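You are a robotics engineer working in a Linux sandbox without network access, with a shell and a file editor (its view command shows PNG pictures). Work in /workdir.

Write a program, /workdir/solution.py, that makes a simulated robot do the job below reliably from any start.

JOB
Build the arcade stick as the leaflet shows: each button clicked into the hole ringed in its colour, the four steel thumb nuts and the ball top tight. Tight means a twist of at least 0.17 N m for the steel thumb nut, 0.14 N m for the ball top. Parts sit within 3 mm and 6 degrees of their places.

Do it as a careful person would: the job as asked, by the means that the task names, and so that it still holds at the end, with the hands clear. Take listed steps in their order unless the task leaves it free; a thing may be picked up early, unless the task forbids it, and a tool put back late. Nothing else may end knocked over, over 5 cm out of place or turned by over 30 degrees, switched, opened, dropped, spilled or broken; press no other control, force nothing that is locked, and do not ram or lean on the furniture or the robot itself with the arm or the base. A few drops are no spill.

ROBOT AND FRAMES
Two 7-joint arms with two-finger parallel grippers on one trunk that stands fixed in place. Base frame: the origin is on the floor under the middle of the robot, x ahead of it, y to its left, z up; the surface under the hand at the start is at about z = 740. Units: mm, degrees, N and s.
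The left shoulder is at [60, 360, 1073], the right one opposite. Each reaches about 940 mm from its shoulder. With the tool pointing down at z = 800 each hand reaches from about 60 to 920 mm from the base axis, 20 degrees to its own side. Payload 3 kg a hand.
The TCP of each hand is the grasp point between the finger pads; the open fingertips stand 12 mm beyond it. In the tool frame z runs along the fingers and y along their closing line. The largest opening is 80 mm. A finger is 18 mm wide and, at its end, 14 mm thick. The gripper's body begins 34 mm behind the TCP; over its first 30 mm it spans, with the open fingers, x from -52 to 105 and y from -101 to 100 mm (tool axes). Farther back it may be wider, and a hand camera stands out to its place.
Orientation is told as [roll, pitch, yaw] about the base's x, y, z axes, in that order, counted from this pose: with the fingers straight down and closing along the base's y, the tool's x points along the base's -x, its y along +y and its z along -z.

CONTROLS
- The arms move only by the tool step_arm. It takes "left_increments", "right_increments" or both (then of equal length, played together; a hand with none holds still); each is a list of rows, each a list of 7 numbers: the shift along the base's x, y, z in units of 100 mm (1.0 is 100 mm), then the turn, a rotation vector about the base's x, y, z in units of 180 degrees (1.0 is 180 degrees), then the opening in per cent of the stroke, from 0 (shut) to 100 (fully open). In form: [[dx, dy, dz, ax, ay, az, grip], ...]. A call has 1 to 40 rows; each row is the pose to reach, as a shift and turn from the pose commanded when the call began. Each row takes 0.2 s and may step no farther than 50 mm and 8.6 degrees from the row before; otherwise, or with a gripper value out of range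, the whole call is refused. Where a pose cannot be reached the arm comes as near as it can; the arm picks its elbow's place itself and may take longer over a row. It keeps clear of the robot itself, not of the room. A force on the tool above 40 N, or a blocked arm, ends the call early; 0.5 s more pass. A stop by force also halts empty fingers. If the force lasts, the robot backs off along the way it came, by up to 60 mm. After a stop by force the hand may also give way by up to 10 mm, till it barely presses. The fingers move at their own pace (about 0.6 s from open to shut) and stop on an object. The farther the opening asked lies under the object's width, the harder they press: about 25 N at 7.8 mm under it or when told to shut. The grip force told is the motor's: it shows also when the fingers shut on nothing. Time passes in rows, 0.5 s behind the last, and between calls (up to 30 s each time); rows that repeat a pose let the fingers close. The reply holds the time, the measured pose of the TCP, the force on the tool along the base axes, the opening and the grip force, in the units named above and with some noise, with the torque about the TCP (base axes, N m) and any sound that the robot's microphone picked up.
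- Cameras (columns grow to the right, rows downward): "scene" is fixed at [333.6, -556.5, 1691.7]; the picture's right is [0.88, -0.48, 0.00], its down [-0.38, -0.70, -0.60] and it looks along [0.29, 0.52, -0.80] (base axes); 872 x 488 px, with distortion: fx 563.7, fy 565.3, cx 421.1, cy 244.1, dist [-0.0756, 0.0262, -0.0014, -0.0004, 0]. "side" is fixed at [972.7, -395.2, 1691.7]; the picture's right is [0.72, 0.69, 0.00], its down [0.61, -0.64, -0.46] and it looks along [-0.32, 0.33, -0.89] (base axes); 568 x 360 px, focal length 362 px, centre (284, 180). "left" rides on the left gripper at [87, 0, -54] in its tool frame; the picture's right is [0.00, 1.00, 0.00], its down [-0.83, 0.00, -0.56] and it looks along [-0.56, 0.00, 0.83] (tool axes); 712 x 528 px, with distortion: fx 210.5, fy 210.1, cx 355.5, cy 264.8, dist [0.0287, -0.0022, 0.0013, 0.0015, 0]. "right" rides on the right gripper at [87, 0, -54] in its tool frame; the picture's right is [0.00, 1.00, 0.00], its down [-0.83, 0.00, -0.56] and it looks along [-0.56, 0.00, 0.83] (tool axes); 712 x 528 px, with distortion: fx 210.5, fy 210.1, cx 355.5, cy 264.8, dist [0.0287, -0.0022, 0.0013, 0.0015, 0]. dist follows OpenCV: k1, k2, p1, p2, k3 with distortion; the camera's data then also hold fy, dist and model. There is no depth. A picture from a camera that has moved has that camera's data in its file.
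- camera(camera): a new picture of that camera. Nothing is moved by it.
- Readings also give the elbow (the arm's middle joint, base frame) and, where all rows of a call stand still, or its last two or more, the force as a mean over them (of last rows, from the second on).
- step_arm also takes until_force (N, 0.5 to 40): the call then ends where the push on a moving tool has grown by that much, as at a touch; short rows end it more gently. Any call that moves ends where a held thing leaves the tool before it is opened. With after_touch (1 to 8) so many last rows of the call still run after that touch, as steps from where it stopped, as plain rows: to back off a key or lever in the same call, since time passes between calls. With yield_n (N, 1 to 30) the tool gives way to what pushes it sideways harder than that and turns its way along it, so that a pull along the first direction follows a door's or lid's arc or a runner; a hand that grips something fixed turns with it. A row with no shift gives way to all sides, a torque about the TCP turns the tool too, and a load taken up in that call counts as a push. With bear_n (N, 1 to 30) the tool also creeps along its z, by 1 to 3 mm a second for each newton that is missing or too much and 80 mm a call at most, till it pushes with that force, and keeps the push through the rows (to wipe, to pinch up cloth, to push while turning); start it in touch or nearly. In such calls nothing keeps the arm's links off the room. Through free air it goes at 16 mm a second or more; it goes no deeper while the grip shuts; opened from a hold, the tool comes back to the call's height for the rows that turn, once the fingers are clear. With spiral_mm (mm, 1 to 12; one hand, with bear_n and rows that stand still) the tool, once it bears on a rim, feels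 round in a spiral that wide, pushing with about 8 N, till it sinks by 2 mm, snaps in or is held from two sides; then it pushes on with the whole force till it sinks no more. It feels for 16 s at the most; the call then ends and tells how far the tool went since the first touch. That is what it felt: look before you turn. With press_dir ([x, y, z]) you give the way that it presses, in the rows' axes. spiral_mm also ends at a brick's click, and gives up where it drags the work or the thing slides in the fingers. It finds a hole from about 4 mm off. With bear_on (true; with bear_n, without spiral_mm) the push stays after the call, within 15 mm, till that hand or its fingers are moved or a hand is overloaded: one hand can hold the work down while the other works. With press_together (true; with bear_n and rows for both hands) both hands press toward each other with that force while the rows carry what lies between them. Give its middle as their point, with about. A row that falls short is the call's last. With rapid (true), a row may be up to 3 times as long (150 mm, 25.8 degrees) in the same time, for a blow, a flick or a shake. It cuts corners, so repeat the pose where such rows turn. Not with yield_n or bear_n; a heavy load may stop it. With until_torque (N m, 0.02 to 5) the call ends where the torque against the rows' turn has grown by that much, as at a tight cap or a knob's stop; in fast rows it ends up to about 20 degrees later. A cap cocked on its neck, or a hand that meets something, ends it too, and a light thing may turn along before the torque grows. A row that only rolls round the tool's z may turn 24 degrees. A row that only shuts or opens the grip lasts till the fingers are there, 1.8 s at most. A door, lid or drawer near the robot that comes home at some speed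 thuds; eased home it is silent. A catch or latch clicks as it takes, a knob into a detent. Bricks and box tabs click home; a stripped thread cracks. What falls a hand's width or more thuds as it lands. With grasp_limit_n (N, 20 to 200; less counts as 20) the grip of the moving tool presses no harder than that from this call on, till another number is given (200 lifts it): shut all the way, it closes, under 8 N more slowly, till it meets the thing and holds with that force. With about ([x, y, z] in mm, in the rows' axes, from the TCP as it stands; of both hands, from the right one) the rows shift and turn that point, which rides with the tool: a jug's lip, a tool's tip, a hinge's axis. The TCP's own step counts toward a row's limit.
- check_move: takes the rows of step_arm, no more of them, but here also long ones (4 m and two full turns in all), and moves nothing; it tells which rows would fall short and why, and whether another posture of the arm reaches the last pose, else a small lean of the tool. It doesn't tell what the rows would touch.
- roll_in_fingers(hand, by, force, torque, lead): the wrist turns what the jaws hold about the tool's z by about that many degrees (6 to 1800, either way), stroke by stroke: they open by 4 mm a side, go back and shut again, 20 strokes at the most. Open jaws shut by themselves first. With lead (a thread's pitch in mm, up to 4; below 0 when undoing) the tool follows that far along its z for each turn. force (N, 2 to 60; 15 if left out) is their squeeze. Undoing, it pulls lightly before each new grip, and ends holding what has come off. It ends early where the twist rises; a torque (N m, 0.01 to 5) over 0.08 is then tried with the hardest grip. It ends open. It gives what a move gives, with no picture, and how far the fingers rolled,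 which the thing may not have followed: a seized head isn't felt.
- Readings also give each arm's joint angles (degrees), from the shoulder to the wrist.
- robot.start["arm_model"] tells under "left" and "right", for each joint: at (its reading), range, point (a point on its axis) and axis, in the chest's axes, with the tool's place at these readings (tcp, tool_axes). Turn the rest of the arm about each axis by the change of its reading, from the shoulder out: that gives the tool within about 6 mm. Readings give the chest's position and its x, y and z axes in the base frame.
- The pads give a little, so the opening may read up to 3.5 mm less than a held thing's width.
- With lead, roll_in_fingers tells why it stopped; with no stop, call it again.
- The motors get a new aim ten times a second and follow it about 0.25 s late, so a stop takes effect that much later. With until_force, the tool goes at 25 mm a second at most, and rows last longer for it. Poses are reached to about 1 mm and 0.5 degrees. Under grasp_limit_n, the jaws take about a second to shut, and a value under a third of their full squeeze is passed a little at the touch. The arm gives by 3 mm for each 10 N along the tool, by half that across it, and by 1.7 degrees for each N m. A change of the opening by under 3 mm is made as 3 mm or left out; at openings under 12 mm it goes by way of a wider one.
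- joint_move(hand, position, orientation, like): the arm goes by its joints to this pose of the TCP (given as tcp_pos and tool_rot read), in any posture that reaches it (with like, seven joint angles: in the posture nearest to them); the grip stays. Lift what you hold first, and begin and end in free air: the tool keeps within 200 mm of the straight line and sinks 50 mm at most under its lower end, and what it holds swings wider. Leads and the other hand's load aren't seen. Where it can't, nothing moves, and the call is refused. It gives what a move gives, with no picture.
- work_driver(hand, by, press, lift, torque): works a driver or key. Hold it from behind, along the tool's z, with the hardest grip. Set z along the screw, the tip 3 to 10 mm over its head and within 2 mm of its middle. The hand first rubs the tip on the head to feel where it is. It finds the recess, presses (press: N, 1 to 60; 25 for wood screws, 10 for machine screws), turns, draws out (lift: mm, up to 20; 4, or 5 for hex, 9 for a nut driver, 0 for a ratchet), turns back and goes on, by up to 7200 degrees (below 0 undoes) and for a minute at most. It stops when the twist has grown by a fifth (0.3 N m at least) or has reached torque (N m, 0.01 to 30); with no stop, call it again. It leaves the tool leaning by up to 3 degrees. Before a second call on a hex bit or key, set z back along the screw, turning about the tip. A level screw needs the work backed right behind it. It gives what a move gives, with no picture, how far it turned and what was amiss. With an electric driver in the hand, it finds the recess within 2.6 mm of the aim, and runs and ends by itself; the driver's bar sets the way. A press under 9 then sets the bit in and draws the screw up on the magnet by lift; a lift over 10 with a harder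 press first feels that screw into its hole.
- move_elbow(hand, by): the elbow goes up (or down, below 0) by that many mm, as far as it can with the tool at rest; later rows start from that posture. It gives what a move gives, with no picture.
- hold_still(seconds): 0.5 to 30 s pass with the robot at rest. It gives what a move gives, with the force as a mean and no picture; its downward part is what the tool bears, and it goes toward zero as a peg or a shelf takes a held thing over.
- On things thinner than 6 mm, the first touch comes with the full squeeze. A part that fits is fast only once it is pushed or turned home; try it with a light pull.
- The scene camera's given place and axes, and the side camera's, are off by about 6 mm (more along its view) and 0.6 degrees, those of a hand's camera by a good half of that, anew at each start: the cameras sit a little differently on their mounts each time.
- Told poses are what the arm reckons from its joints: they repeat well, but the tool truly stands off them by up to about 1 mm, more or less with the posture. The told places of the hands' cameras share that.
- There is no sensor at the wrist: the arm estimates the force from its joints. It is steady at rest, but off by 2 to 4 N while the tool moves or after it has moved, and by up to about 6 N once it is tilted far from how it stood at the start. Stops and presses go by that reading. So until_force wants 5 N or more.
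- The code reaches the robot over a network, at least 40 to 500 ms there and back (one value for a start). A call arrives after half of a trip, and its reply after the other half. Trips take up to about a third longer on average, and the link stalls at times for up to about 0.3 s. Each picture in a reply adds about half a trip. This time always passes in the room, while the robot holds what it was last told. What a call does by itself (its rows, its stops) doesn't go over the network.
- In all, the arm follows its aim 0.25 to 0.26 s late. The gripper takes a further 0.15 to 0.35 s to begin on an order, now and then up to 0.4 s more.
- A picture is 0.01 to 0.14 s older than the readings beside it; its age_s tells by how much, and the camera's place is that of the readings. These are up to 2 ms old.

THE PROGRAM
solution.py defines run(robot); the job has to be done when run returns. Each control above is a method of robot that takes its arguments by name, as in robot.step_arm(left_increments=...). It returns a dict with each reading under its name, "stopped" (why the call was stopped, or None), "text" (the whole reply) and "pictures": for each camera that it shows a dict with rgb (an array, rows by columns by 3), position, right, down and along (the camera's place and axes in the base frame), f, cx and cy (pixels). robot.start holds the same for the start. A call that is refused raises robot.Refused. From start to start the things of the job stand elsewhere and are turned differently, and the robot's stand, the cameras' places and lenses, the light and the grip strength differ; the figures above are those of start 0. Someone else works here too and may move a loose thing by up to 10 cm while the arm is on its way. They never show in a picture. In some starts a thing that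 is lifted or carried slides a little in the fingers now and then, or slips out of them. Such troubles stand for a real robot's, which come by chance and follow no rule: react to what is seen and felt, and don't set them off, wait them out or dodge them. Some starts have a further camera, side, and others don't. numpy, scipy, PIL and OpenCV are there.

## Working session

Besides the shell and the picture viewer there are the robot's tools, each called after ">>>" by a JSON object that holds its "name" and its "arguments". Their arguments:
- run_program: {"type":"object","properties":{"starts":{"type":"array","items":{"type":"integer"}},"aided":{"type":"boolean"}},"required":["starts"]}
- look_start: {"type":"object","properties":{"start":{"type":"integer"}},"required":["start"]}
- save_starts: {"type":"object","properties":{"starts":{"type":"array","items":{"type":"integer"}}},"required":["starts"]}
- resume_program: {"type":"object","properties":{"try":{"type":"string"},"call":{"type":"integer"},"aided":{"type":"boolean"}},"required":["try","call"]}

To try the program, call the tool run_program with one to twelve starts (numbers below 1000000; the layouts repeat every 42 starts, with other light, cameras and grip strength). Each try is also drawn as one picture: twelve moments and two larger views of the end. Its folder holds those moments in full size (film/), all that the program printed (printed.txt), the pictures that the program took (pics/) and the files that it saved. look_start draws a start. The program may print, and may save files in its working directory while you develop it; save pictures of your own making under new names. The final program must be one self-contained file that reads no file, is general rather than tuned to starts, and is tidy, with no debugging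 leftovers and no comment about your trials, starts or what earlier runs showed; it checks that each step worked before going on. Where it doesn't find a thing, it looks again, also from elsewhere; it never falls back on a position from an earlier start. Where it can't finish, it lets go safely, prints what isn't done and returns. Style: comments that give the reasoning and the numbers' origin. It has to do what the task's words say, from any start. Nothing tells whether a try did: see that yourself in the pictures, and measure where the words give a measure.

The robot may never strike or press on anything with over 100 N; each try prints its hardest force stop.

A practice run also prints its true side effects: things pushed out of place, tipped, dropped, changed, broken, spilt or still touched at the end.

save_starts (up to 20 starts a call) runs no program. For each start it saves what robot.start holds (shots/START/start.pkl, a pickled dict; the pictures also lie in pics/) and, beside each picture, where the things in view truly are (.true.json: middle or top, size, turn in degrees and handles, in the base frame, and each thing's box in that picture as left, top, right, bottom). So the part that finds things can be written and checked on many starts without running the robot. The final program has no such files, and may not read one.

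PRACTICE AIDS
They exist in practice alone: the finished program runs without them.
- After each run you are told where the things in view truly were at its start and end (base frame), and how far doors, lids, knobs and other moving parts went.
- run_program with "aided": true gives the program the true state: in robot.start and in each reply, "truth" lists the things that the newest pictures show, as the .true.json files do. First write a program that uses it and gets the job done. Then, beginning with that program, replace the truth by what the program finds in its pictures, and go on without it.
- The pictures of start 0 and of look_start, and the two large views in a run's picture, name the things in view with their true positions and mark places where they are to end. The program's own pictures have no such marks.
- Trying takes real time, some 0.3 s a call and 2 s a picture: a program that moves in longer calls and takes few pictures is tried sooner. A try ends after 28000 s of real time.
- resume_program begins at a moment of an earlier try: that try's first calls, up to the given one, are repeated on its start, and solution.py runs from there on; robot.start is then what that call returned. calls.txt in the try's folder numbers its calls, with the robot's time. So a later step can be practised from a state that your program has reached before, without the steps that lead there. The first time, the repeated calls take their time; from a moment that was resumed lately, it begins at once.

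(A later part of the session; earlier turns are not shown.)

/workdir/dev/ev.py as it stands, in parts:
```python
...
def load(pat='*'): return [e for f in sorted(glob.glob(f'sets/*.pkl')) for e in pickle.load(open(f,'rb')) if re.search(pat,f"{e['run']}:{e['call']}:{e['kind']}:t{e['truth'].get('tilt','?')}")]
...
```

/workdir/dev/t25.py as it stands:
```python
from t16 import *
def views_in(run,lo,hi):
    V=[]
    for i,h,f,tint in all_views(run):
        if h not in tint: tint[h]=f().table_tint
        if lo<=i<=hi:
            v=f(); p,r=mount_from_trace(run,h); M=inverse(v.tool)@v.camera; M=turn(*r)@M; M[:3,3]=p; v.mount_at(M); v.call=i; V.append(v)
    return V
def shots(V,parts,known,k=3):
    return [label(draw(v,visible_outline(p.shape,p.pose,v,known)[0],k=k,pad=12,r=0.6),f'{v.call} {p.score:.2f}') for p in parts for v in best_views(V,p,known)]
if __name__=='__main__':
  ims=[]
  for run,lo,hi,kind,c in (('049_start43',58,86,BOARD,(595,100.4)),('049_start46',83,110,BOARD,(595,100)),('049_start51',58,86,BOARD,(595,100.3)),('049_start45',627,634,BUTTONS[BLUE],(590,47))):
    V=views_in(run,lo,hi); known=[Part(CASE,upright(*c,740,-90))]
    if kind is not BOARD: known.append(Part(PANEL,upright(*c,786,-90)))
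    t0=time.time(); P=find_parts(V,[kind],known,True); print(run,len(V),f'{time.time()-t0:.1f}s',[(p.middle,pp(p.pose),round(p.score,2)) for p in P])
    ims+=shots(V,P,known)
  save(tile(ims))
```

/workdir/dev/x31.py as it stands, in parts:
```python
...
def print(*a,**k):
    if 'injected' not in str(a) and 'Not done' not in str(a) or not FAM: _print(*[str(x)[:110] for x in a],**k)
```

```bash
cd /workdir/dev; cat src/c_vision.py; cat x31.py; cat build.py; cat inj.py
```

```text
# ---------------------------------------------------------------- pictures

def camera_pose(picture):
    pose = shift(*picture["position"])
    pose[:3, :3] = Rotation.from_matrix(np.array([picture[k] for k in ("right", "down", "along")]).T).as_matrix()
    return pose


def tints(image):
    """Logarithms of red over green, of blue over green, and of green: shade changes only the last."""
    logs = np.log(image + 4)
    return logs[..., 0] - logs[..., 1], logs[..., 2] - logs[..., 1], logs[..., 1]


class View:
    """One picture of a hand's camera, with the tool's pose and opening at that moment."""

    def __init__(self, picture, tool, mount, opening, table_tint=None):
        self.rgb, self.tool, self.opening = np.ascontiguousarray(picture["rgb"]), tool, opening
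        self.focus = np.array([picture["f"], picture.get("fy", picture["f"])], float)
        self.centre = np.array([picture["cx"], picture["cy"]]) - 0.5    # told from the pixel's corner
        self.lens = np.array(picture.get("dist", np.zeros(5)), float)
        self.image = cv2.GaussianBlur(self.rgb.astype(np.float32), (0, 0), 0.6)
        self.fingers = finger_shape(opening)
        self.mount_at(mount)
        self.table_tint = self.commonest_tint() if table_tint is None else table_tint

    def mount_at(self, mount):
        self.camera = self.tool @ mount
        self.eye = self.camera[:3, 3]

    def from_tool(self):
        """The same picture with the tool's frame for a world, to fit what rides in the hand."""
        other = copy.copy(self)
        other.tool = np.eye(4)
        other.mount_at(inverse(self.tool) @ self.camera)
        return other

    def project(self, points):
        local = (points - self.eye) @ self.camera[:3, :3]
        depth = np.maximum(local[..., 2], 1e-3)
        x, y = local[..., 0] / depth, local[..., 1] / depth
        k1, k2, p1, p2 = self.lens[:4]
        square = np.minimum(x * x + y * y, 9)       # beyond the picture the lens's model folds back
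        radial = 1 + k1 * square + k2 * square ** 2
        return self.centre + self.focus * np.stack([x * radial + 2 * p1 * x * y + p2 * (square + 2 * x * x),
                                                    y * radial + 2 * p2 * x * y + p1 * (square + 2 * y * y)], -1)

    def rays(self, pixels):
        matrix = np.array([[self.focus[0], 0, self.centre[0]], [0, self.focus[1], self.centre[1]], [0, 0, 1]])
        flat = cv2.undistortPoints(np.asarray(pixels, float).reshape(-1, 1, 2), matrix, self.lens)[:, 0]
        return unit(np.hstack([flat, np.ones((len(flat), 1))])) @ self.camera[:3, :3].T

    def commonest_tint(self):
        """The tint that most of the table top straight under the camera has."""
        points = grid(np.arange(0, 200, 5.0), np.arange(-150, 150, 5.0), [TABLE_Z]) + [*self.eye[:2], 0]
        red, blue, _ = tints(self.sample(self.project(points[self.sees(points)])))
        samples = np.stack([red, blue], 1)
        alike = np.abs(samples[:, None] - samples).max(2) < 0.02
        return np.median(samples[alike[alike.sum(1).argmax()]], axis=0)

    def colours(self):
        """Each pixel's kind of colour, judged against the table, which cancels light and cast."""
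        red, blue, green = tints(cv2.GaussianBlur(self.image, (0, 0), 0.6))
        red, blue = red - self.table_tint[0], blue - self.table_tint[1]
        height, width = red.shape
        pixels = grid(np.arange(1.5, height, 4), np.arange(1.5, width, 4))[:, ::-1]
        covered = ~self.sees(self.eye + 1000 * self.rays(pixels), grow=1.5)
        covered = cv2.resize(covered.reshape(len(np.arange(1.5, height, 4)), -1).astype(np.uint8), (width, height))
        plain = (np.abs(red) < 0.03) & (np.abs(blue) < 0.03) & (covered == 0)
        light = green - np.percentile(green[plain] if plain.sum() > 2000 else green, 65)
        black = (light < -1.3) | ((light < -0.55) & (blue > 0.04))      # shadows keep the table's tint
        return np.select([covered > 0, red > 0.45, blue < -0.6, blue - red > 0.5, black,
                          blue > 0.04, (red > 0.08) & (blue < -0.1)],
                         [UNSEEN, RED, YELLOW, BLUE, DARK, PALE, WOOD], TABLE).astype(np.uint8)

    def colours_at(self, points):
        height, width = self.colours.shape
        pixels = np.clip(self.project(points) + 0.5, 0, [width - 1, height - 1]).astype(int)
        return self.colours[pixels[..., 1], pixels[..., 0]]         # the picture's border is UNSEEN

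    def inside(self, pixels, border):
        height, width = self.rgb.shape[:2]
        return ((pixels[..., 0] > border) & (pixels[..., 0] < width - 1 - border)
                & (pixels[..., 1] > border) & (pixels[..., 1] < height - 1 - border))

    def sees(self, points, others=(), grow=1.0):
        """Which points lie in the picture, hidden neither by the gripper nor by the other parts."""
        seen = self.inside(self.project(points), 6)
        for shape, pose in [(self.fingers, self.tool)] + [(part.shape, part.pose) for part in others]:
            back = inverse(pose)
            seen &= ~shape.hides(carry(back, points), carry(back, self.eye), grow if shape is self.fingers else -0.3)
        return seen

    def sample(self, pixels, image=None):
        image = self.image if image is None else image
        flat = pixels.reshape(len(pixels), -1, 2).astype(np.float32)
        values = cv2.remap(image, flat, None, cv2.INTER_LINEAR, borderMode=cv2.BORDER_REPLICATE)
        return values.reshape(pixels.shape[:-1] + image.shape[2:])

    def normals(self, points, ways):
        """The pixels of a curve, and the directions across it in the picture."""
        pixels = self.project(points)
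        along = unit(self.project(points + 0.05 * ways) - pixels)
        return pixels, np.stack([along[:, 1], -along[:, 0]], 1)

    def edge_offsets(self, pixels, normals, reach):
        """How far across the curve the clearest edge lies (pixels), and its contrast."""
        steps = np.arange(-reach - 0.75, reach + 0.76, 0.25)
        across = pixels[:, None] + steps[None, :, None] * normals[:, None]
        along = 0.8 * np.stack([-normals[:, 1], normals[:, 0]], 1)[:, None]
        profile = (self.sample(across - along) + self.sample(across) + self.sample(across + along)) / 3
        contrast, steps = np.linalg.norm(profile[:, 4:] - profile[:, :-4], axis=2), steps[2:-2]
        before, middle, after = contrast[:, :-2], contrast[:, 1:-1], contrast[:, 2:]
        # Of two edges the nearer one wins, unless the farther is much the clearer.
        merit = np.where((middle >= before) & (middle > after), middle, 0) / (1 + (steps[1:-1] / reach) ** 2)
        pick = np.arange(len(pixels)), merit.argmax(1)
        bend = np.minimum(before[pick] - 2 * middle[pick] + after[pick], -1e-6)
        offsets = steps[1:-1][pick[1]] + 0.125 * (before[pick] - after[pick]) / bend
        return offsets, np.where(merit[pick] > 0, middle[pick], 0)


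def visible_outline(shape, pose, view, others=()):
    points, ways = shape.outline(carry(inverse(pose), view.eye))
    points, ways = carry(pose, points), ways @ pose[:3, :3].T
    seen = view.sees(points, others)
    return points[seen], ways[seen]


def edge_strengths(shape, pose, view, shifts, others=(), across=0.7):
    """For each shift of a model and each point of its outline, from 0 to 1, how much the picture changes across it."""
    points, ways = visible_outline(shape, pose, view, others)
    if len(points) == 0:
        return np.zeros((len(shifts), 0))
    aside, pixels = across * view.normals(points, ways)[1], view.project(points + shifts[:, None])
    contrast = np.linalg.norm(view.sample(pixels + aside) - view.sample(pixels - aside), axis=2)
    return contrast / (contrast + 20)


def slide(shape, pose, views, reach, others=()):
    """Tries level shifts of a model up to reach (mm) and takes the one with most edges under it."""
    shifts = grid(span(-reach, reach, 1.2), span(-reach, reach, 1.2), [0.0])
    merit = sum(edge_strengths(shape, pose, view, shifts, others).sum(1) for view in views)
    return shift(*shifts[np.argmax(merit - 1e-3 * np.linalg.norm(shifts, axis=1))]) @ pose


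EDGE_CONTRAST = 5.0     # grey levels a pixel; the grain stays under half of it
PER_DEGREE = np.array([1, 1, 1, *[math.pi / 180] * 3])


def edge_rows(shape, pose, view, reach, pivot, others=()):
    """A row for each point of a model's outline: the pixels that it goes across itself for each mm
    of shift and each degree of turn about pivot, the pixels to the edge, and the edge's weight."""
    points, ways = visible_outline(shape, pose, view, others)
    if len(points) == 0:
        return np.zeros((0, 8))
    pixels, normals = view.normals(points, ways)
    offset, contrast = view.edge_offsets(pixels, normals, reach)
    per_mm = np.stack([((view.project(points + 0.1 * axis) - pixels) * normals).sum(1) / 0.1 for axis in np.eye(3)], 1)
    return np.column_stack([np.hstack([per_mm, np.cross(points - pivot, per_mm)]) * PER_DEGREE,
                            offset, np.where(contrast > EDGE_CONTRAST, contrast / (contrast + 15), 0)])


def solve(rows, spread, moved, reach):
    """Least squares, with Cauchy's weights against wrong edges, for unknowns that lie within about
    spread of where they began and have moved so far. Gives the next step and the share of edges found."""
    slopes, offsets, weights = rows[:, :-2], rows[:, -2], rows[:, -1]
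    step, scale, firmness = 0 * moved, max(0.35, reach / 4), np.maximum(spread, 1e-4) ** -2
    for _ in range(8):
        trust = weights / (1 + ((offsets - slopes @ step) / scale) ** 2) / (2 * scale) ** 2
        step = np.linalg.solve(slopes.T @ (trust[:, None] * slopes) + np.diag(firmness),
                               slopes.T @ (trust * offsets) - moved * firmness)
    return step, np.sum((weights > 0) & (np.abs(offsets - slopes @ step) < 0.8)) / max(len(rows), 1)


def nudged(pose, step):
    return shift(*pose[:3, 3] + step[:3]) @ turn(*step[3:]) @ shift(*-pose[:3, 3]) @ pose


def fit(shape, pose, views, spread, reach=4.0, others=()):
    """Moves a model onto the edges in the views; gives its pose and the share of edges found.

    spread: how far it may be off in x, y, z and about x, y, z (base axes). reach: in pixels.
    """
    moved = np.zeros(6)
    for width in np.geomspace(reach, 1.5, 6):
        rows = np.vstack([edge_rows(shape, pose, view, width, pose[:3, 3], others) for view in views])
        step, found = solve(rows, spread, moved, width)
        pose, moved = nudged(pose, step), moved + step
    return pose, found

import random,re
START=int(re.search(r'start(\d+)',os.getcwd()).group(1)); RNG=random.Random(START); FAM=START//1000
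ODDS={1:lambda k:0 if k in (BOARD,LEVER,PANEL) else 0.5 if k.name.endswith('button') and k is not BUTTONS[PALE] else 1,
      2:lambda k:k in (BOARD,LEVER), 3:lambda k:k is PANEL, 4:lambda k:k in (SLEEVE,WASHER,BALL)}.get(FAM,lambda k:0)
ARMED=[False]
def real(kind):
    out={}
    for n,k,r in TAPE.log[-12:]:
        t=r.get('truth') or []; t=t['things'] if isinstance(t,dict) else t
        for x in t:
            if 'centre' in x and all(w in x['name'] for w in kind.name.split()): out[tuple(x['centre'])]=(x['tilt'],x['yaw'])
    return ' '.join(f'{c[0]:.0f},{c[1]:.0f},{c[2]:.0f}/t{t[0]}' for c,t in out.items())
_pick=Bench.pick
def pick(s,g):
    ok=_pick(s,g)
    if ok and ARMED[0]: ARMED[0]=False; g.arm.fuse=RNG.choice([1,2,3]+list(range(1,19)))
    return ok
Bench.pick=pick
_play=Arm.play
def play(a,rows,**g):
    fuse=getattr(a,'fuse',None)
    if fuse is None or a.held is None or g: return _play(a,rows,**g)
    if fuse>=len(rows): a.fuse-=len(rows); return _play(a,rows,**g)
    kind=a.held.kind; a.held=None; a.fuse=None
    _play(a,rows[:fuse]+[(aim,a.held_width+8) for aim,_ in rows[fuse:fuse+3]])
    say('INJECT',kind.name,pp(a.told())); LASTKIND[0]=kind
    raise Trouble(f'injected drop')
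Arm.play=play; LASTKIND=[None]
_rec=Job.recover
def recover(s):
    _rec(s); k=LASTKIND[0]
    if k: say('BELIEF',k.name,' '.join(f'{p.middle.round()}/t{tilt_of(p.pose):.0f}/{p.score:.2f}' for p in s.loose if p.kind is k),'TRUE',real(k))
Job.recover=recover
_insist=Job.insist
def insist(s,seat):
    ARMED[0]=RNG.random()<ODDS(seat.kind)
    if FAM==4 and (seat.kind is NUT or seat.kind.name.endswith('button')): return
    try: _insist(s,seat)
    except Trouble as e:
        if not FAM or seat.kind is PANEL: raise
        print('FAILED',seat.kind.name,e); say('FAILED',seat.kind.name,e)
        try: s.unload(s.at_work)
        except Trouble: pass
    if (FAM,seat.kind) in ((2,LEVER),(3,PANEL)): raise Trouble('end of test')
Job.insist=insist
_print=print
def print(*a,**k):
    if 'injected' not in str(a) and 'Not done' not in str(a) or not FAM: _print(*[str(x)[:110] for x in a],**k)
import glob,sys
s=''.join(open(f).read() for f in sorted(glob.glob('/workdir/dev/src/*.py')))
a=sys.argv[1:]
if a[:1]!=['final']:
    src=(glob.glob(f'/workdir/runs/{a[0]}')[0],int(a[1])) if len(a)>1 and a[0]!='-' else (None,0)
    s+=open('/workdir/dev/debug.py').read().replace("exec(open('/workdir/dev/traces.py').read())",open('/workdir/dev/traces.py').read())+f'\nRESUME={src!r}\n'
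    if len(a)>2: s+=open(a[2]).read()
compile(s,'solution.py','exec'); open('/workdir/solution.py','w').write(s); print(len(s.split('\n')),'lines')
import sys,re
# compact: per injection, the true resting pose (nearest non-standard) and what followed
for run in sys.argv[1:]:
    print('==',run); L=open(f'/workdir/runs/{run}/trace.txt').read().split('\n')
    for l in L:
        if 'INJECT' in l: print(l[:90])
        elif 'BELIEF' in l:
            b,t=l.split('TRUE'); B=re.findall(r'\[([^\]]*)\]/t(\d+)/([\d.]+)',b); T=re.findall(r'(-?\d+),(-?\d+),(\d+)/t(\d+)',t)
            out=[]
            for c,ti,s in B:
                c=[float(x) for x in c.split()]
                d,n=min(((abs(c[0]-int(x[0]))+abs(c[1]-int(x[1])),x) for x in T),default=(99,None))
                if int(ti)>3 or d>4 or int(n[3])>3: out.append(f'[{c[0]:.0f},{c[1]:.0f},{c[2]:.0f}/t{ti}/{s} ~ {",".join(n) if n else None}]')
            odd=[','.join(x) for x in T if int(x[3])>3][-2:]
            print('   ',l.split()[0],'B',len(B),*out,'odd',*odd)
        elif 'FAILED' in l or ('TROUBLE' in l and ' mount ' in l and 'injected' not in l): print('   ',l[:110])
        elif 'put_down ok' in l: print('   ',l[:30])
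```

```bash
cd /workdir/dev; cat ed.py debug.py traces.py ev.py mkset.py; ls /workdir/runs | tail -20; ls sets | wc -l
```

```text
def ed(f,*pairs):
    import glob
    p=glob.glob(f'/workdir/dev/src/{f}*.py')[0] if '.' not in f else '/workdir/dev/'+f; s=open(p).read()
    for a,b in zip(pairs[::2],pairs[1::2]):
        assert s.count(a)==1,(s.count(a),a[:70]); s=s.replace(a,b)
    open(p,'w').write(s)


# ================= DEBUG (dev only)
import pickle, sys, time, traceback, os
np.set_printoptions(precision=2,suppress=True,linewidth=220)
def pp(T): return f'({T[0,3]:.1f},{T[1,3]:.1f},{T[2,3]:.1f}) y{yaw_of(T if T[2,2]>0 else T@DOWN):.1f} t{tilt_of(T if T[2,2]>0 else T@DOWN):.1f}'
class Done(Exception): pass
class Tape:
    """logs the calls; the first ones may be answered from an earlier run's log"""
    def __init__(s,robot,src=None,upto=0):
        s.r=robot; s.src=src; s.upto=upto; s.Refused=robot.Refused if robot else RuntimeError
        s.old=pickle.load(open(src+'/log.pkl','rb')) if src else None
        s.start=s.fill(0) if src else robot.start
        s.log=[('start',{},s.old[0][2] if src else s.strip(s.start,0))]
    def strip(s,r,n):
        r=dict(r); r['pictures']={k:{**{a:b for a,b in p.items() if a!='rgb'},'file':f'{os.getcwd()}/pics/{n:03d}_{k}.png'} for k,p in r.get('pictures',{}).items()}; return r
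    def fill(s,n):
        r=dict(s.old[n][2]); r['pictures']={k:{**p,'rgb':s.load(n,p) if n else None} for k,p in r['pictures'].items()}; return r
    def load(s,n,p):
        import glob
        d=os.path.dirname(p['file']); mine=[i for i,(a,_,r) in enumerate(s.old) if a=='camera' and os.path.dirname(next(iter(r['pictures'].values()))['file'])==d]
        fs=sorted(glob.glob(d+'/*.png'),key=lambda f:int(os.path.basename(f).split('_')[0]))
        return cv2.imread(fs[len(fs)-len(mine)+mine.index(n)])[...,::-1]
    def __getattr__(s,name):
        def g(**k):
            n=len(s.log)
            if s.src and n<=s.upto:
                if n>=len(s.old): raise Done('end of tape')
                if s.old[n][0]!=name: raise Done(f'tape differs at {n}: {s.old[n][0]} vs {name}')
                s.log.append(s.old[n]); return s.fill(n)
            if s.r is None: raise Done('end')
            r=getattr(s.r,name)(**k); s.log.append((name,k,s.strip(r,n)))
            if r.get('stopped') and 'until_force' not in k and 'until_torque' not in k: say('STOP',name,r['stopped'])
            return r
        return g
TAPE=None; TRACE=[]
def say(*a):
    t=next(r['time_s'] for _,_,r in TAPE.log[::-1] if 'time_s' in r)
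    TRACE.append(f'{len(TAPE.log)-1} {t:.0f}s '+' '.join(str(x) for x in a))
    if ECHO: print(TRACE[-1])
ECHO=False
def trace(owner,name,show):
    if not hasattr(owner,name): return
    f=getattr(owner,name)
    def g(*a,**k):
        try: r=f(*a,**k)
        except Trouble as e: say(name,'TROUBLE',e); raise
        try:
            t=show(r,*a,**k)
            if t: say(name,t)
        except Exception as e: say(name,'trace error',repr(e))
        return r
    setattr(owner,name,g)
exec(open('/workdir/dev/traces.py').read())
_run=run
def run(robot,src=None,upto=0):
    global TAPE
    TAPE=Tape(robot,src or RESUME[0],upto or RESUME[1]); t0=time.time()
    try: _run(TAPE)
    except Done as e: say('DONE',e)
    except Exception: print(traceback.format_exc()[-200:]); say(traceback.format_exc())
    finally:
        if robot:
            pickle.dump(TAPE.log,open('log.pkl','wb')); open('trace.txt','w').write('\n'.join(TRACE)+'\n')
            print('calls',len(TAPE.log),'real',round(time.time()-t0),'cpu',round(time.process_time()))
trace(Bench,'survey',lambda r,s:'case '+pp(s.built[0].pose)+' mounts '+' '.join(str(a.mount[:3,3])+str(rotvec_of(a.mount@inverse(a.told_mount))) for a in s.arms))
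trace(Bench,'take_stock',lambda r,s,*a:'; '.join(f'{p.kind.name[:6]} {p.pose[0,3]:.0f},{p.pose[1,3]:.0f} {p.score:.2f}' for p in s.loose)+' MISSING '+str([k.name for k in KINDS if k.count>sum(p.kind is k for p in s.loose+s.built+s.fixtures)]))
trace(Bench,'best_grasp',lambda g,s,parts,targets=None,ignored=():f'{parts[0].kind.name} mounting={bool(targets)} '+(f'{g.arm.name} cost {g.cost:.1f} w{g.width:.1f} at {pp(g.part.pose@g.hold)} to {pp(g.target@g.hold)}' if g else 'none'))
trace(Bench,'follow',lambda r,s,p,v,reach:pp(p.pose)+f' {LAST[0].score:.2f} {r}')
LAST=[None]
_ex=examine
def examine(*a,**k):
    LAST[0]=_ex(*a,**k); return LAST[0]
trace(Bench,'fit_held',lambda r,s,a,*x,**k:f'{a.held.pose[:3,3]} {rotvec_of(a.held.pose@DOWN)} {a.held.score:.2f} w{a.read("grip_width")} f{a.read("finger_force")}')
trace(Job,'check_held',lambda r,s,a,*x,**k:f'{a.held.pose[:3,3]} {rotvec_of(a.held.pose@DOWN)} {a.held.score:.2f} w{a.read("grip_width")}')
trace(Job,'locate',lambda r,s,*a,**k:pp(s.built[0].pose))
trace(Job,'locate_shaft',lambda r,s,*a,**k:str(carry(inverse(s.built[0].pose),s.known(LEVER).pose[:3,3])))
trace(Arm,'touch',lambda r,a,*x,**k:f'left {r:.1f} {pp(a.told())} F{a.read("contact_force")} {"stop" if a.reply["stopped"] else ""} '+' '.join(l for l in a.reply['text'].split('\n') if 'heard' in l))
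for _n in ('mount','lower','click','screw','put_down','pick'): trace(Job if hasattr(Job,_n) and _n in Job.__dict__ else Bench,_n,lambda r,*a,**k:'ok')
trace(Job,'recover',lambda r,s:'done')
trace(Job,'read_rings',lambda r,s:str([k.name[:3] for k in s.rings.values()]))
trace(Arm,'can_follow',lambda r,a,p:'' if r else 'NO '+TAPE.log[-1][2]['text'][:120])
trace(Arm,'lift_elbow',lambda r,a:str(a.read('joint angles').round()) if TAPE.log[-1][0]=='move_elbow' else '')

trace(Arm,'feels_twist',lambda r,a,t:f'{r} '+str([x for x in a.reply['text'].split('\n') if x.startswith(('fingers r','strokes'))]))
trace(Job,'start_thread',lambda r,s,a,seat,home:f'{(a.told()-home)[:3,3]} F{a.read("contact_force")} '+str([x[-22:] for x in a.reply['text'].split('\n') if 'first touch' in x]))

trace(Arm,'unwind',lambda r,a:str(a.read('joint angles').round()))
trace(Bench,'search',lambda r,a:'done')
from t25 import *
import multiprocessing as mp
ALL={k.name:k for k in KINDS+[LEAFLET,PANEL_REST]}
def load(pat='*'): return [e for f in sorted(glob.glob(f'sets/*.pkl')) for e in pickle.load(open(f,'rb')) if re.search(pat,f"{e['run']}:{e['call']}:{e['kind']}:t{e['truth'].get('tilt','?')}")]
def setup(e,which='seek'):
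    c=e[which]; return ALL[e['kind']],views_in(e['run'],c[0],c[-1]),[Part(ALL[n],p) for n,p in e['known']]
def one(e):
    t0=time.time(); T=e['truth']; out=f"{e['run'][-4:]}:{e['call']} {e['kind'][:6]} true {T.get('c',np.zeros(0)).astype(int)} t{T.get('tilt')}"
    for which in ('seek','sweep'):
        if not e[which]: break
        K,V,known=setup(e,which); F=[]; ex=globals()['examine']
        import lib
        G=find_parts.__globals__; old=G['examine']; G['examine']=lambda *a,**k:(F.append(old(*a,**k)),F[-1])[1]
        P=find_parts(V,[K],known,True); G['examine']=old
        F=[p for p in sorted(F,key=lambda p:-p.score) if not any(coincide(p,o) for o in known)]
        d=lambda p:f'{p.middle.round().astype(int)} t{tilt_of(p.pose):.0f} {p.score:.2f}'
        out+=f' | {which} '+('OK ' if P else '-- ')+(d(F[0]) if F else '')
        if F:
            rival=next((p for p in F if np.linalg.norm(p.middle-F[0].middle)>15 or p.pose[:3,2]@F[0].pose[:3,2]<0.7),None)
            if rival and rival.score>0.6*F[0].score: out+=' rival '+d(rival)
        if P and (not T or np.linalg.norm(P[0].middle[:2]-T['c'][:2])<25): break
    return out+f' {time.time()-t0:.0f}s'
if __name__=='__main__':
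    with mp.Pool(2) as p:
        for r in p.imap(one,load(sys.argv[1])): print(r,flush=True)
from t31 import *
import re,os
ALL={k.name:k for k in KINDS}
def kind6(n): return next(k for k in KINDS if k.name[:6].strip()==n.strip())
def events(run):
    L=open(f'/workdir/runs/{run}/trace.txt').read().strip().split('\n'); log=pickle.load(open(f'/workdir/runs/{run}/log.pkl','rb'))
    cams=[i for i,(n,k,r) in enumerate(log) if n=='camera']
    V=sv(run); S=find_parts(V,[CASE,PANEL,TRAY,BOARD,LEVER]); get=lambda K:next((p for p in S if p.kind is K),None)
    case=get(CASE).pose; fix=[p for p in (get(TRAY),find_leaflet(Plan(V),get(CASE))) if p]
    seats=[(BOARD,(45,-5,14)),(LEVER,(*LEVER_HOLE,6)),(PANEL,(0,0,46))]+[(NUT,(*s,50)) for s in STUDS]; done=[]; n=0; out=[]
    for j,l in enumerate(L):
        w=l.split()
        if len(w)<3 or not w[0].isdigit(): continue
        c=int(w[0])
        if w[2]=='locate' and w[3][0]=='(':
            x=re.findall(r'-?[\d.]+',l.split('locate')[1]); case=upright(*map(float,x[:4]))
        if w[2]=='read_rings':
            seats+=[(next(k for k in BUTTONS.values() if k.name[:3]==r),(*h,27.4)) for r,h in zip(eval(l.split('read_rings')[1]),BIG_HOLES)]+[(SMALL_BUTTON,(*h,27.4)) for h in SMALL_HOLES]+[(SLEEVE,(*LEVER_HOLE,43.6)),(WASHER,(*LEVER_HOLE,50)),(BALL,(*LEVER_HOLE,79))]
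        if w[2:4]==['mount','ok']: done.append(seats[n]); n+=1
        if w[2]=='FAILED': n+=1
        if w[2]=='INJECT' or (w[2]=='mount' and 'slipped' in l):
            K=next(k for k in KINDS if k.name in l.split(w[2])[1])
            ts=next((m for m in L[j:] if 'take_stock' in m),None)
            if not ts: continue
            loose=[]
            for nm,x,y in re.findall(r'([a-z][a-z ]+) (\d+),(-?\d+) [\d.]+',ts.split('take_stock')[1]):
                k=kind6(nm); p=Part(k,upright(float(x),float(y),740+(16 if k is WASHER else 0)))
                loose.append(get(k) if k in (PANEL,BOARD,LEVER) and get(k) and gap(get(k).pose,p.pose)<5 else p)
            if K.name not in ts.split('MISSING')[1]: loose.remove([p for p in loose if p.kind is K][-1])
            known=[Part(CASE,case)]+[Part(k,case@upright(*p)) for k,p in done]+fix+loose
            mine=[i for i in cams if i>c]; e=int(ts.split()[0]); seek=[i for i in mine if i<=e][-3:]
            nx=next((m for m in L[j:] if 'search done' in m or 'recover done' in m),''); sweep=[i for i in mine if i>e][:10] if 'search done' in nx else []
            T={}
            for _,_,r in log[seek[0]:(sweep or seek)[-1]+1]:
                t=r.get('truth') or []; t=t['things'] if isinstance(t,dict) else t
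                for x in t:
                    if 'centre' in x and all(v in x['name'] for v in K.name.split()) and not any(p.kind is K and np.linalg.norm(p.middle[:2]-x['centre'][:2])<6 and abs(p.middle[2]-x['centre'][2])<12 for p in known): T=dict(c=np.array(x['centre'],float),tilt=x['tilt'],yaw=x['yaw'])
            out.append(dict(run=run,call=c,kind=K.name,seek=seek,sweep=sweep,known=[(p.kind.name,p.pose) for p in known],truth=T))
            print(run,c,K.name,seek,len(sweep),T,flush=True)
    return out
if __name__=='__main__':
    os.makedirs('sets',exist_ok=True)
    for run in sys.argv[1:]: pickle.dump(events(run),open(f'sets/{run}.pkl','wb'))
053_start57
053_start58
054_start53
055_start53
056_start53
056_start56
056_start57
056_start58
057_start2001
057_start2002
057_start2003
057_start2004
057_start2013
057_start2016
057_start2025
057_start2034
058_start1001
058_start1002
058_start1003
058_start1010
12
```

```bash
cd /workdir/dev; grep -n -i "reach\|stopped" /workdir/runs/05[78]*/trace.txt | grep TROUBLE | cut -c1-260 | awk -F: '{c[$1]++; if (c[$1]<=4) print}' | head -40
```

```text
/workdir/runs/058_start1003/trace.txt:424:1203 2956s put_down TROUBLE the right arm was stopped on its way: out of reach
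/workdir/runs/058_start1003/trace.txt:425:1203 2956s mount TROUBLE the right arm was stopped on its way: out of reach
/workdir/runs/058_start1003/trace.txt:427:1205 2958s put_down TROUBLE the right arm was stopped on its way: out of reach
/workdir/runs/058_start1003/trace.txt:428:1205 2958s recover TROUBLE the right arm was stopped on its way: out of reach
/workdir/runs/058_start1010/trace.txt:215:600 1332s pick TROUBLE the right arm was stopped on its way: out of reach
/workdir/runs/058_start1010/trace.txt:216:600 1332s mount TROUBLE the right arm was stopped on its way: out of reach
/workdir/runs/058_start1010/trace.txt:366:992 2195s put_down TROUBLE the right arm was stopped on its way: out of reach
/workdir/runs/058_start1010/trace.txt:367:992 2195s mount TROUBLE the right arm was stopped on its way: out of reach
```

```bash
cd /workdir/dev; sed -n 415,440p /workdir/runs/058_start1003/trace.txt | cut -c1-200; cat > t40.py <<'E'
import pickle,sys,numpy as np
np.set_printoptions(precision=0,suppress=True,linewidth=200)
run,hand,a,b=sys.argv[1],sys.argv[2],int(sys.argv[3]),int(sys.argv[4])
log=pickle.load(open(f'/workdir/runs/{run}/log.pkl','rb'))
for i in range(a,b+1):
    n,k,r=log[i]
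    if hand+'_tcp_pos' in r: print(i,n,np.array(r[hand+'_tcp_pos']),np.array(r[hand+'_tool_rot']),np.array(r[hand+'_joint angles']),r[hand+'_grip_width'],np.array(r[hand+'_contact_force']),(r.get('stopped') or '')[:60],'OOR' if 'out of reach' in r['text'] else '')
E
python3 t40.py 058_start1003 right 1198 1215; python3 t40.py 058_start1010 right 596 604;  python3 t40.py 058_start1010 right 988 998
```

```text
1188 2901s search done
1188 2901s best_grasp yellow button mounting=True none
1190 2935s can_follow NO right hand would fall short: row 20, 21, 22 (row 20: joint 1 at its end (1 is at the shoulder); short by 9.0 mm and 5.0 
1191 2935s best_grasp yellow button mounting=False right cost 25.4 w26.9 at (568.9,-46.9,814.9) y59.4 t60.3 to (352.9,0.5,756.0) y177.9 t45.0
1193 2940s follow (570.6,-42.6,819.1) y177.3 t0.0 0.37 True
1195 2944s follow (570.7,-42.6,819.3) y177.3 t0.0 0.36 True
1198 2950s touch left -0.2 (569.4,-44.5,815.4) y59.5 t60.2 F[0.  3.6 3. ]  
1200 2952s pick ok
1202 2955s lift_elbow [-32.  65.  53. 135. -18. -33. -56.]
1203 2956s put_down TROUBLE the right arm was stopped on its way: out of reach
1203 2956s mount TROUBLE the right arm was stopped on its way: out of reach
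1204 2957s lift_elbow [-35.  68.  60. 137.  -4. -33. -74.]
1205 2958s put_down TROUBLE the right arm was stopped on its way: out of reach
1205 2958s recover TROUBLE the right arm was stopped on its way: out of reach
1206 2959s lift_elbow [-36.  68.  61. 137.  -2. -32. -77.]
1207 2961s put_down TROUBLE the right arm was stopped on its way: out of reach
1207 2961s recover TROUBLE the right arm was stopped on its way: out of reach
1207 2961s FAILED yellow button the yellow button could not be set in
1208 2962s lift_elbow [-35.  67.  60. 138.  -3. -33. -75.]
1209 2963s put_down TROUBLE the right arm was stopped on its way: out of reach
1210 2963s best_grasp black button mounting=True right cost 0.9 w18.0 at (703.6,-194.2,777.4) y60.0 t0.0 to (654.8,60.5,804.3) y13.9 t0.0
1211 2964s lift_elbow [-34.  66.  60. 138.  -3. -33. -75.]
1213 2969s follow (703.5,-194.2,740.8) y-0.0 t0.0 0.84 True
1215 2972s follow (703.5,-194.2,741.2) y-0.0 t0.0 0.38 True
1219 2977s touch left 25.0 (706.1,-194.4,803.2) y60.1 t0.5 F[0.8 2.8 1.5] stop 
1219 2977s pick TROUBLE the fingers met something on their way down to the black button
1198 step_arm [569. -44. 815.] [  0. -60.  60.] [-41.  83.  68. 134.  13. -32. -98.] 37.2 [0. 4. 3.]  
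1199 step_arm [569. -45. 816.] [  0. -60.  60.] [-41.  83.  68. 134.  13. -32. -98.] 27.7 [1. 4. 3.]  
1201 step_arm [569. -45. 831.] [  0. -60.  59.] [-41.  81.  69. 135.  14. -32. -97.] 27.7 [ 2.  4. -1.]  
1202 move_elbow [570. -45. 832.] [  0. -60.  60.] [-32.  65.  53. 135. -18. -33. -56.] 27.7 [2. 6. 2.]  OOR
1203 step_arm [563. -43. 840.] [ -7. -59.  67.] [-35.  68.  60. 137.  -4. -33. -74.] 27.7 [2. 7. 2.]  OOR
1204 move_elbow [563. -43. 841.] [ -7. -59.  67.] [-35.  68.  60. 137.  -4. -33. -74.] 27.7 [2. 7. 2.]  OOR
1205 step_arm [562. -43. 840.] [ -8. -59.  68.] [-36.  70.  62. 137.   1. -32. -81.] 27.7 [1. 6. 3.]  OOR
1206 move_elbow [562. -43. 840.] [ -8. -59.  68.] [-36.  68.  61. 137.  -2. -32. -77.] 27.7 [-0.  6.  1.]  OOR
1207 step_arm [560. -44. 840.] [ -9. -58.  70.] [-35.  66.  60. 138.  -3. -32. -75.] 27.7 [0. 5. 1.]  OOR
1208 move_elbow [560. -43. 840.] [ -9. -58.  70.] [-35.  67.  60. 138.  -3. -33. -75.] 27.7 [0. 4. 0.]  OOR
1209 step_arm [559. -43. 840.] [-10. -58.  70.] [-34.  66.  60. 138.  -3. -33. -75.] 27.7 [1. 5. 1.]  OOR
1211 move_elbow [559. -43. 840.] [-10. -58.  70.] [-34.  66.  60. 138.  -3. -33. -75.] 27.7 [1. 5. 1.]  OOR
1212 step_arm [ 746. -119.  850.] [ 0.  0. 60.] [ 20.  47.  -1.  81.   1.  52. -41.] 27.7 [ 0.  5. -2.]  
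1214 step_arm [ 706. -194.  802.] [-0.  0. 60.] [ 16.  42.  -1.  99.   1.  39. -46.] 27.7 [-2.  3. 18.]  
596 move_elbow [ 422. -205.  890.] [  0.   0. 150.] [-103.   10.  124.  157.  -17.   30. -115.] 79.0 [ 1. -0.  0.]  OOR
597 step_arm [ 421. -203.  851.] [   0.   -0. -130.] [ -55.    8.   74.  157.  -20.   23. -192.] 41.9 [0. 0. 1.]  
599 step_arm [ 410. -216.  850.] [ 36.  15. -59.] [-64.  40.  73. 173.  13. -32.  46.] 41.9 [1. 2. 1.]  
600 step_arm [ 409. -218.  852.] [ 35.  20. -65.] [-64.  38.  70. 174.   5. -33.  60.] 41.9 [1. 2. 1.]  OOR
601 step_arm [ 409. -218.  852.] [ 35.  20. -65.] [-64.  38.  70. 174.   5. -33.  60.] 49.9 [1. 2. 1.]  
602 step_arm [ 409. -217.  877.] [ 35.  19. -65.] [-75.  43.  88. 174.  28. -30.  43.] 49.9 [ 1.  0. -0.]  
603 move_elbow [ 409. -217.  877.] [ 35.  20. -65.] [-75.  43.  88. 174.  28. -30.  43.] 49.9 [ 1.  0. -0.]  OOR
604 step_arm [ 409. -217.  880.] [ -0.   0. -60.] [-138.    7.  160.  160.   -5.   26.   86.] 79.0 [1. 0. 1.]  
988 step_arm [361. -62. 760.] [  1. -29.  78.] [  48.   23.   -1.  142.  124.   19. -153.] 41.9 [0. 0. 3.]  
989 step_arm [361. -62. 760.] [  1. -29.  78.] [  48.   23.   -1.  142.  124.   19. -153.] 31.7 [0. 0. 3.]  
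991 step_arm [362. -63. 784.] [  1. -29.  78.] [  47.   19.    0.  145.  119.   17. -148.] 31.7 [1. 2. 1.]  
992 step_arm [361. -58. 812.] [-10.  48. 132.] [142.  65. -64. 146.  30.  28. -83.] 31.7 [ 4. -0.  1.]  OOR
993 move_elbow [361. -58. 812.] [ -9.  48. 132.] [ 91.  22. -32. 142. -60.  44. -21.] 31.7 [ 3. -0.  0.]  OOR
994 step_arm [360. -58. 810.] [ -2.  50. 139.] [ 91.  24. -30. 142. -58.  46. -26.] 31.7 [ 3. -1.  2.]  
995 step_arm [361. -58. 781.] [ -2.  50. 139.] [ 90.  29. -29. 140. -59.  43. -24.] 31.7 [ 3. -0.  1.]  
996 step_arm [361. -57. 765.] [ -2.  50. 139.] [ 89.  32. -28. 138. -59.  42. -22.] 31.7 [ 4. -0.  1.] stopped in row 18 (right hand): the force on the tool change 
997 step_arm [361. -57. 765.] [ -2.  50. 139.] [ 89.  32. -28. 138. -59.  42. -22.] 31.7 [ 4. -0.  1.] stopped in row 4 (right hand): the force on the tool changed 
998 step_arm [361. -57. 765.] [ -2.  50. 139.] [ 89.  32. -28. 138. -59.  42. -22.] 41.6 [ 4. -0.  1.]  
```

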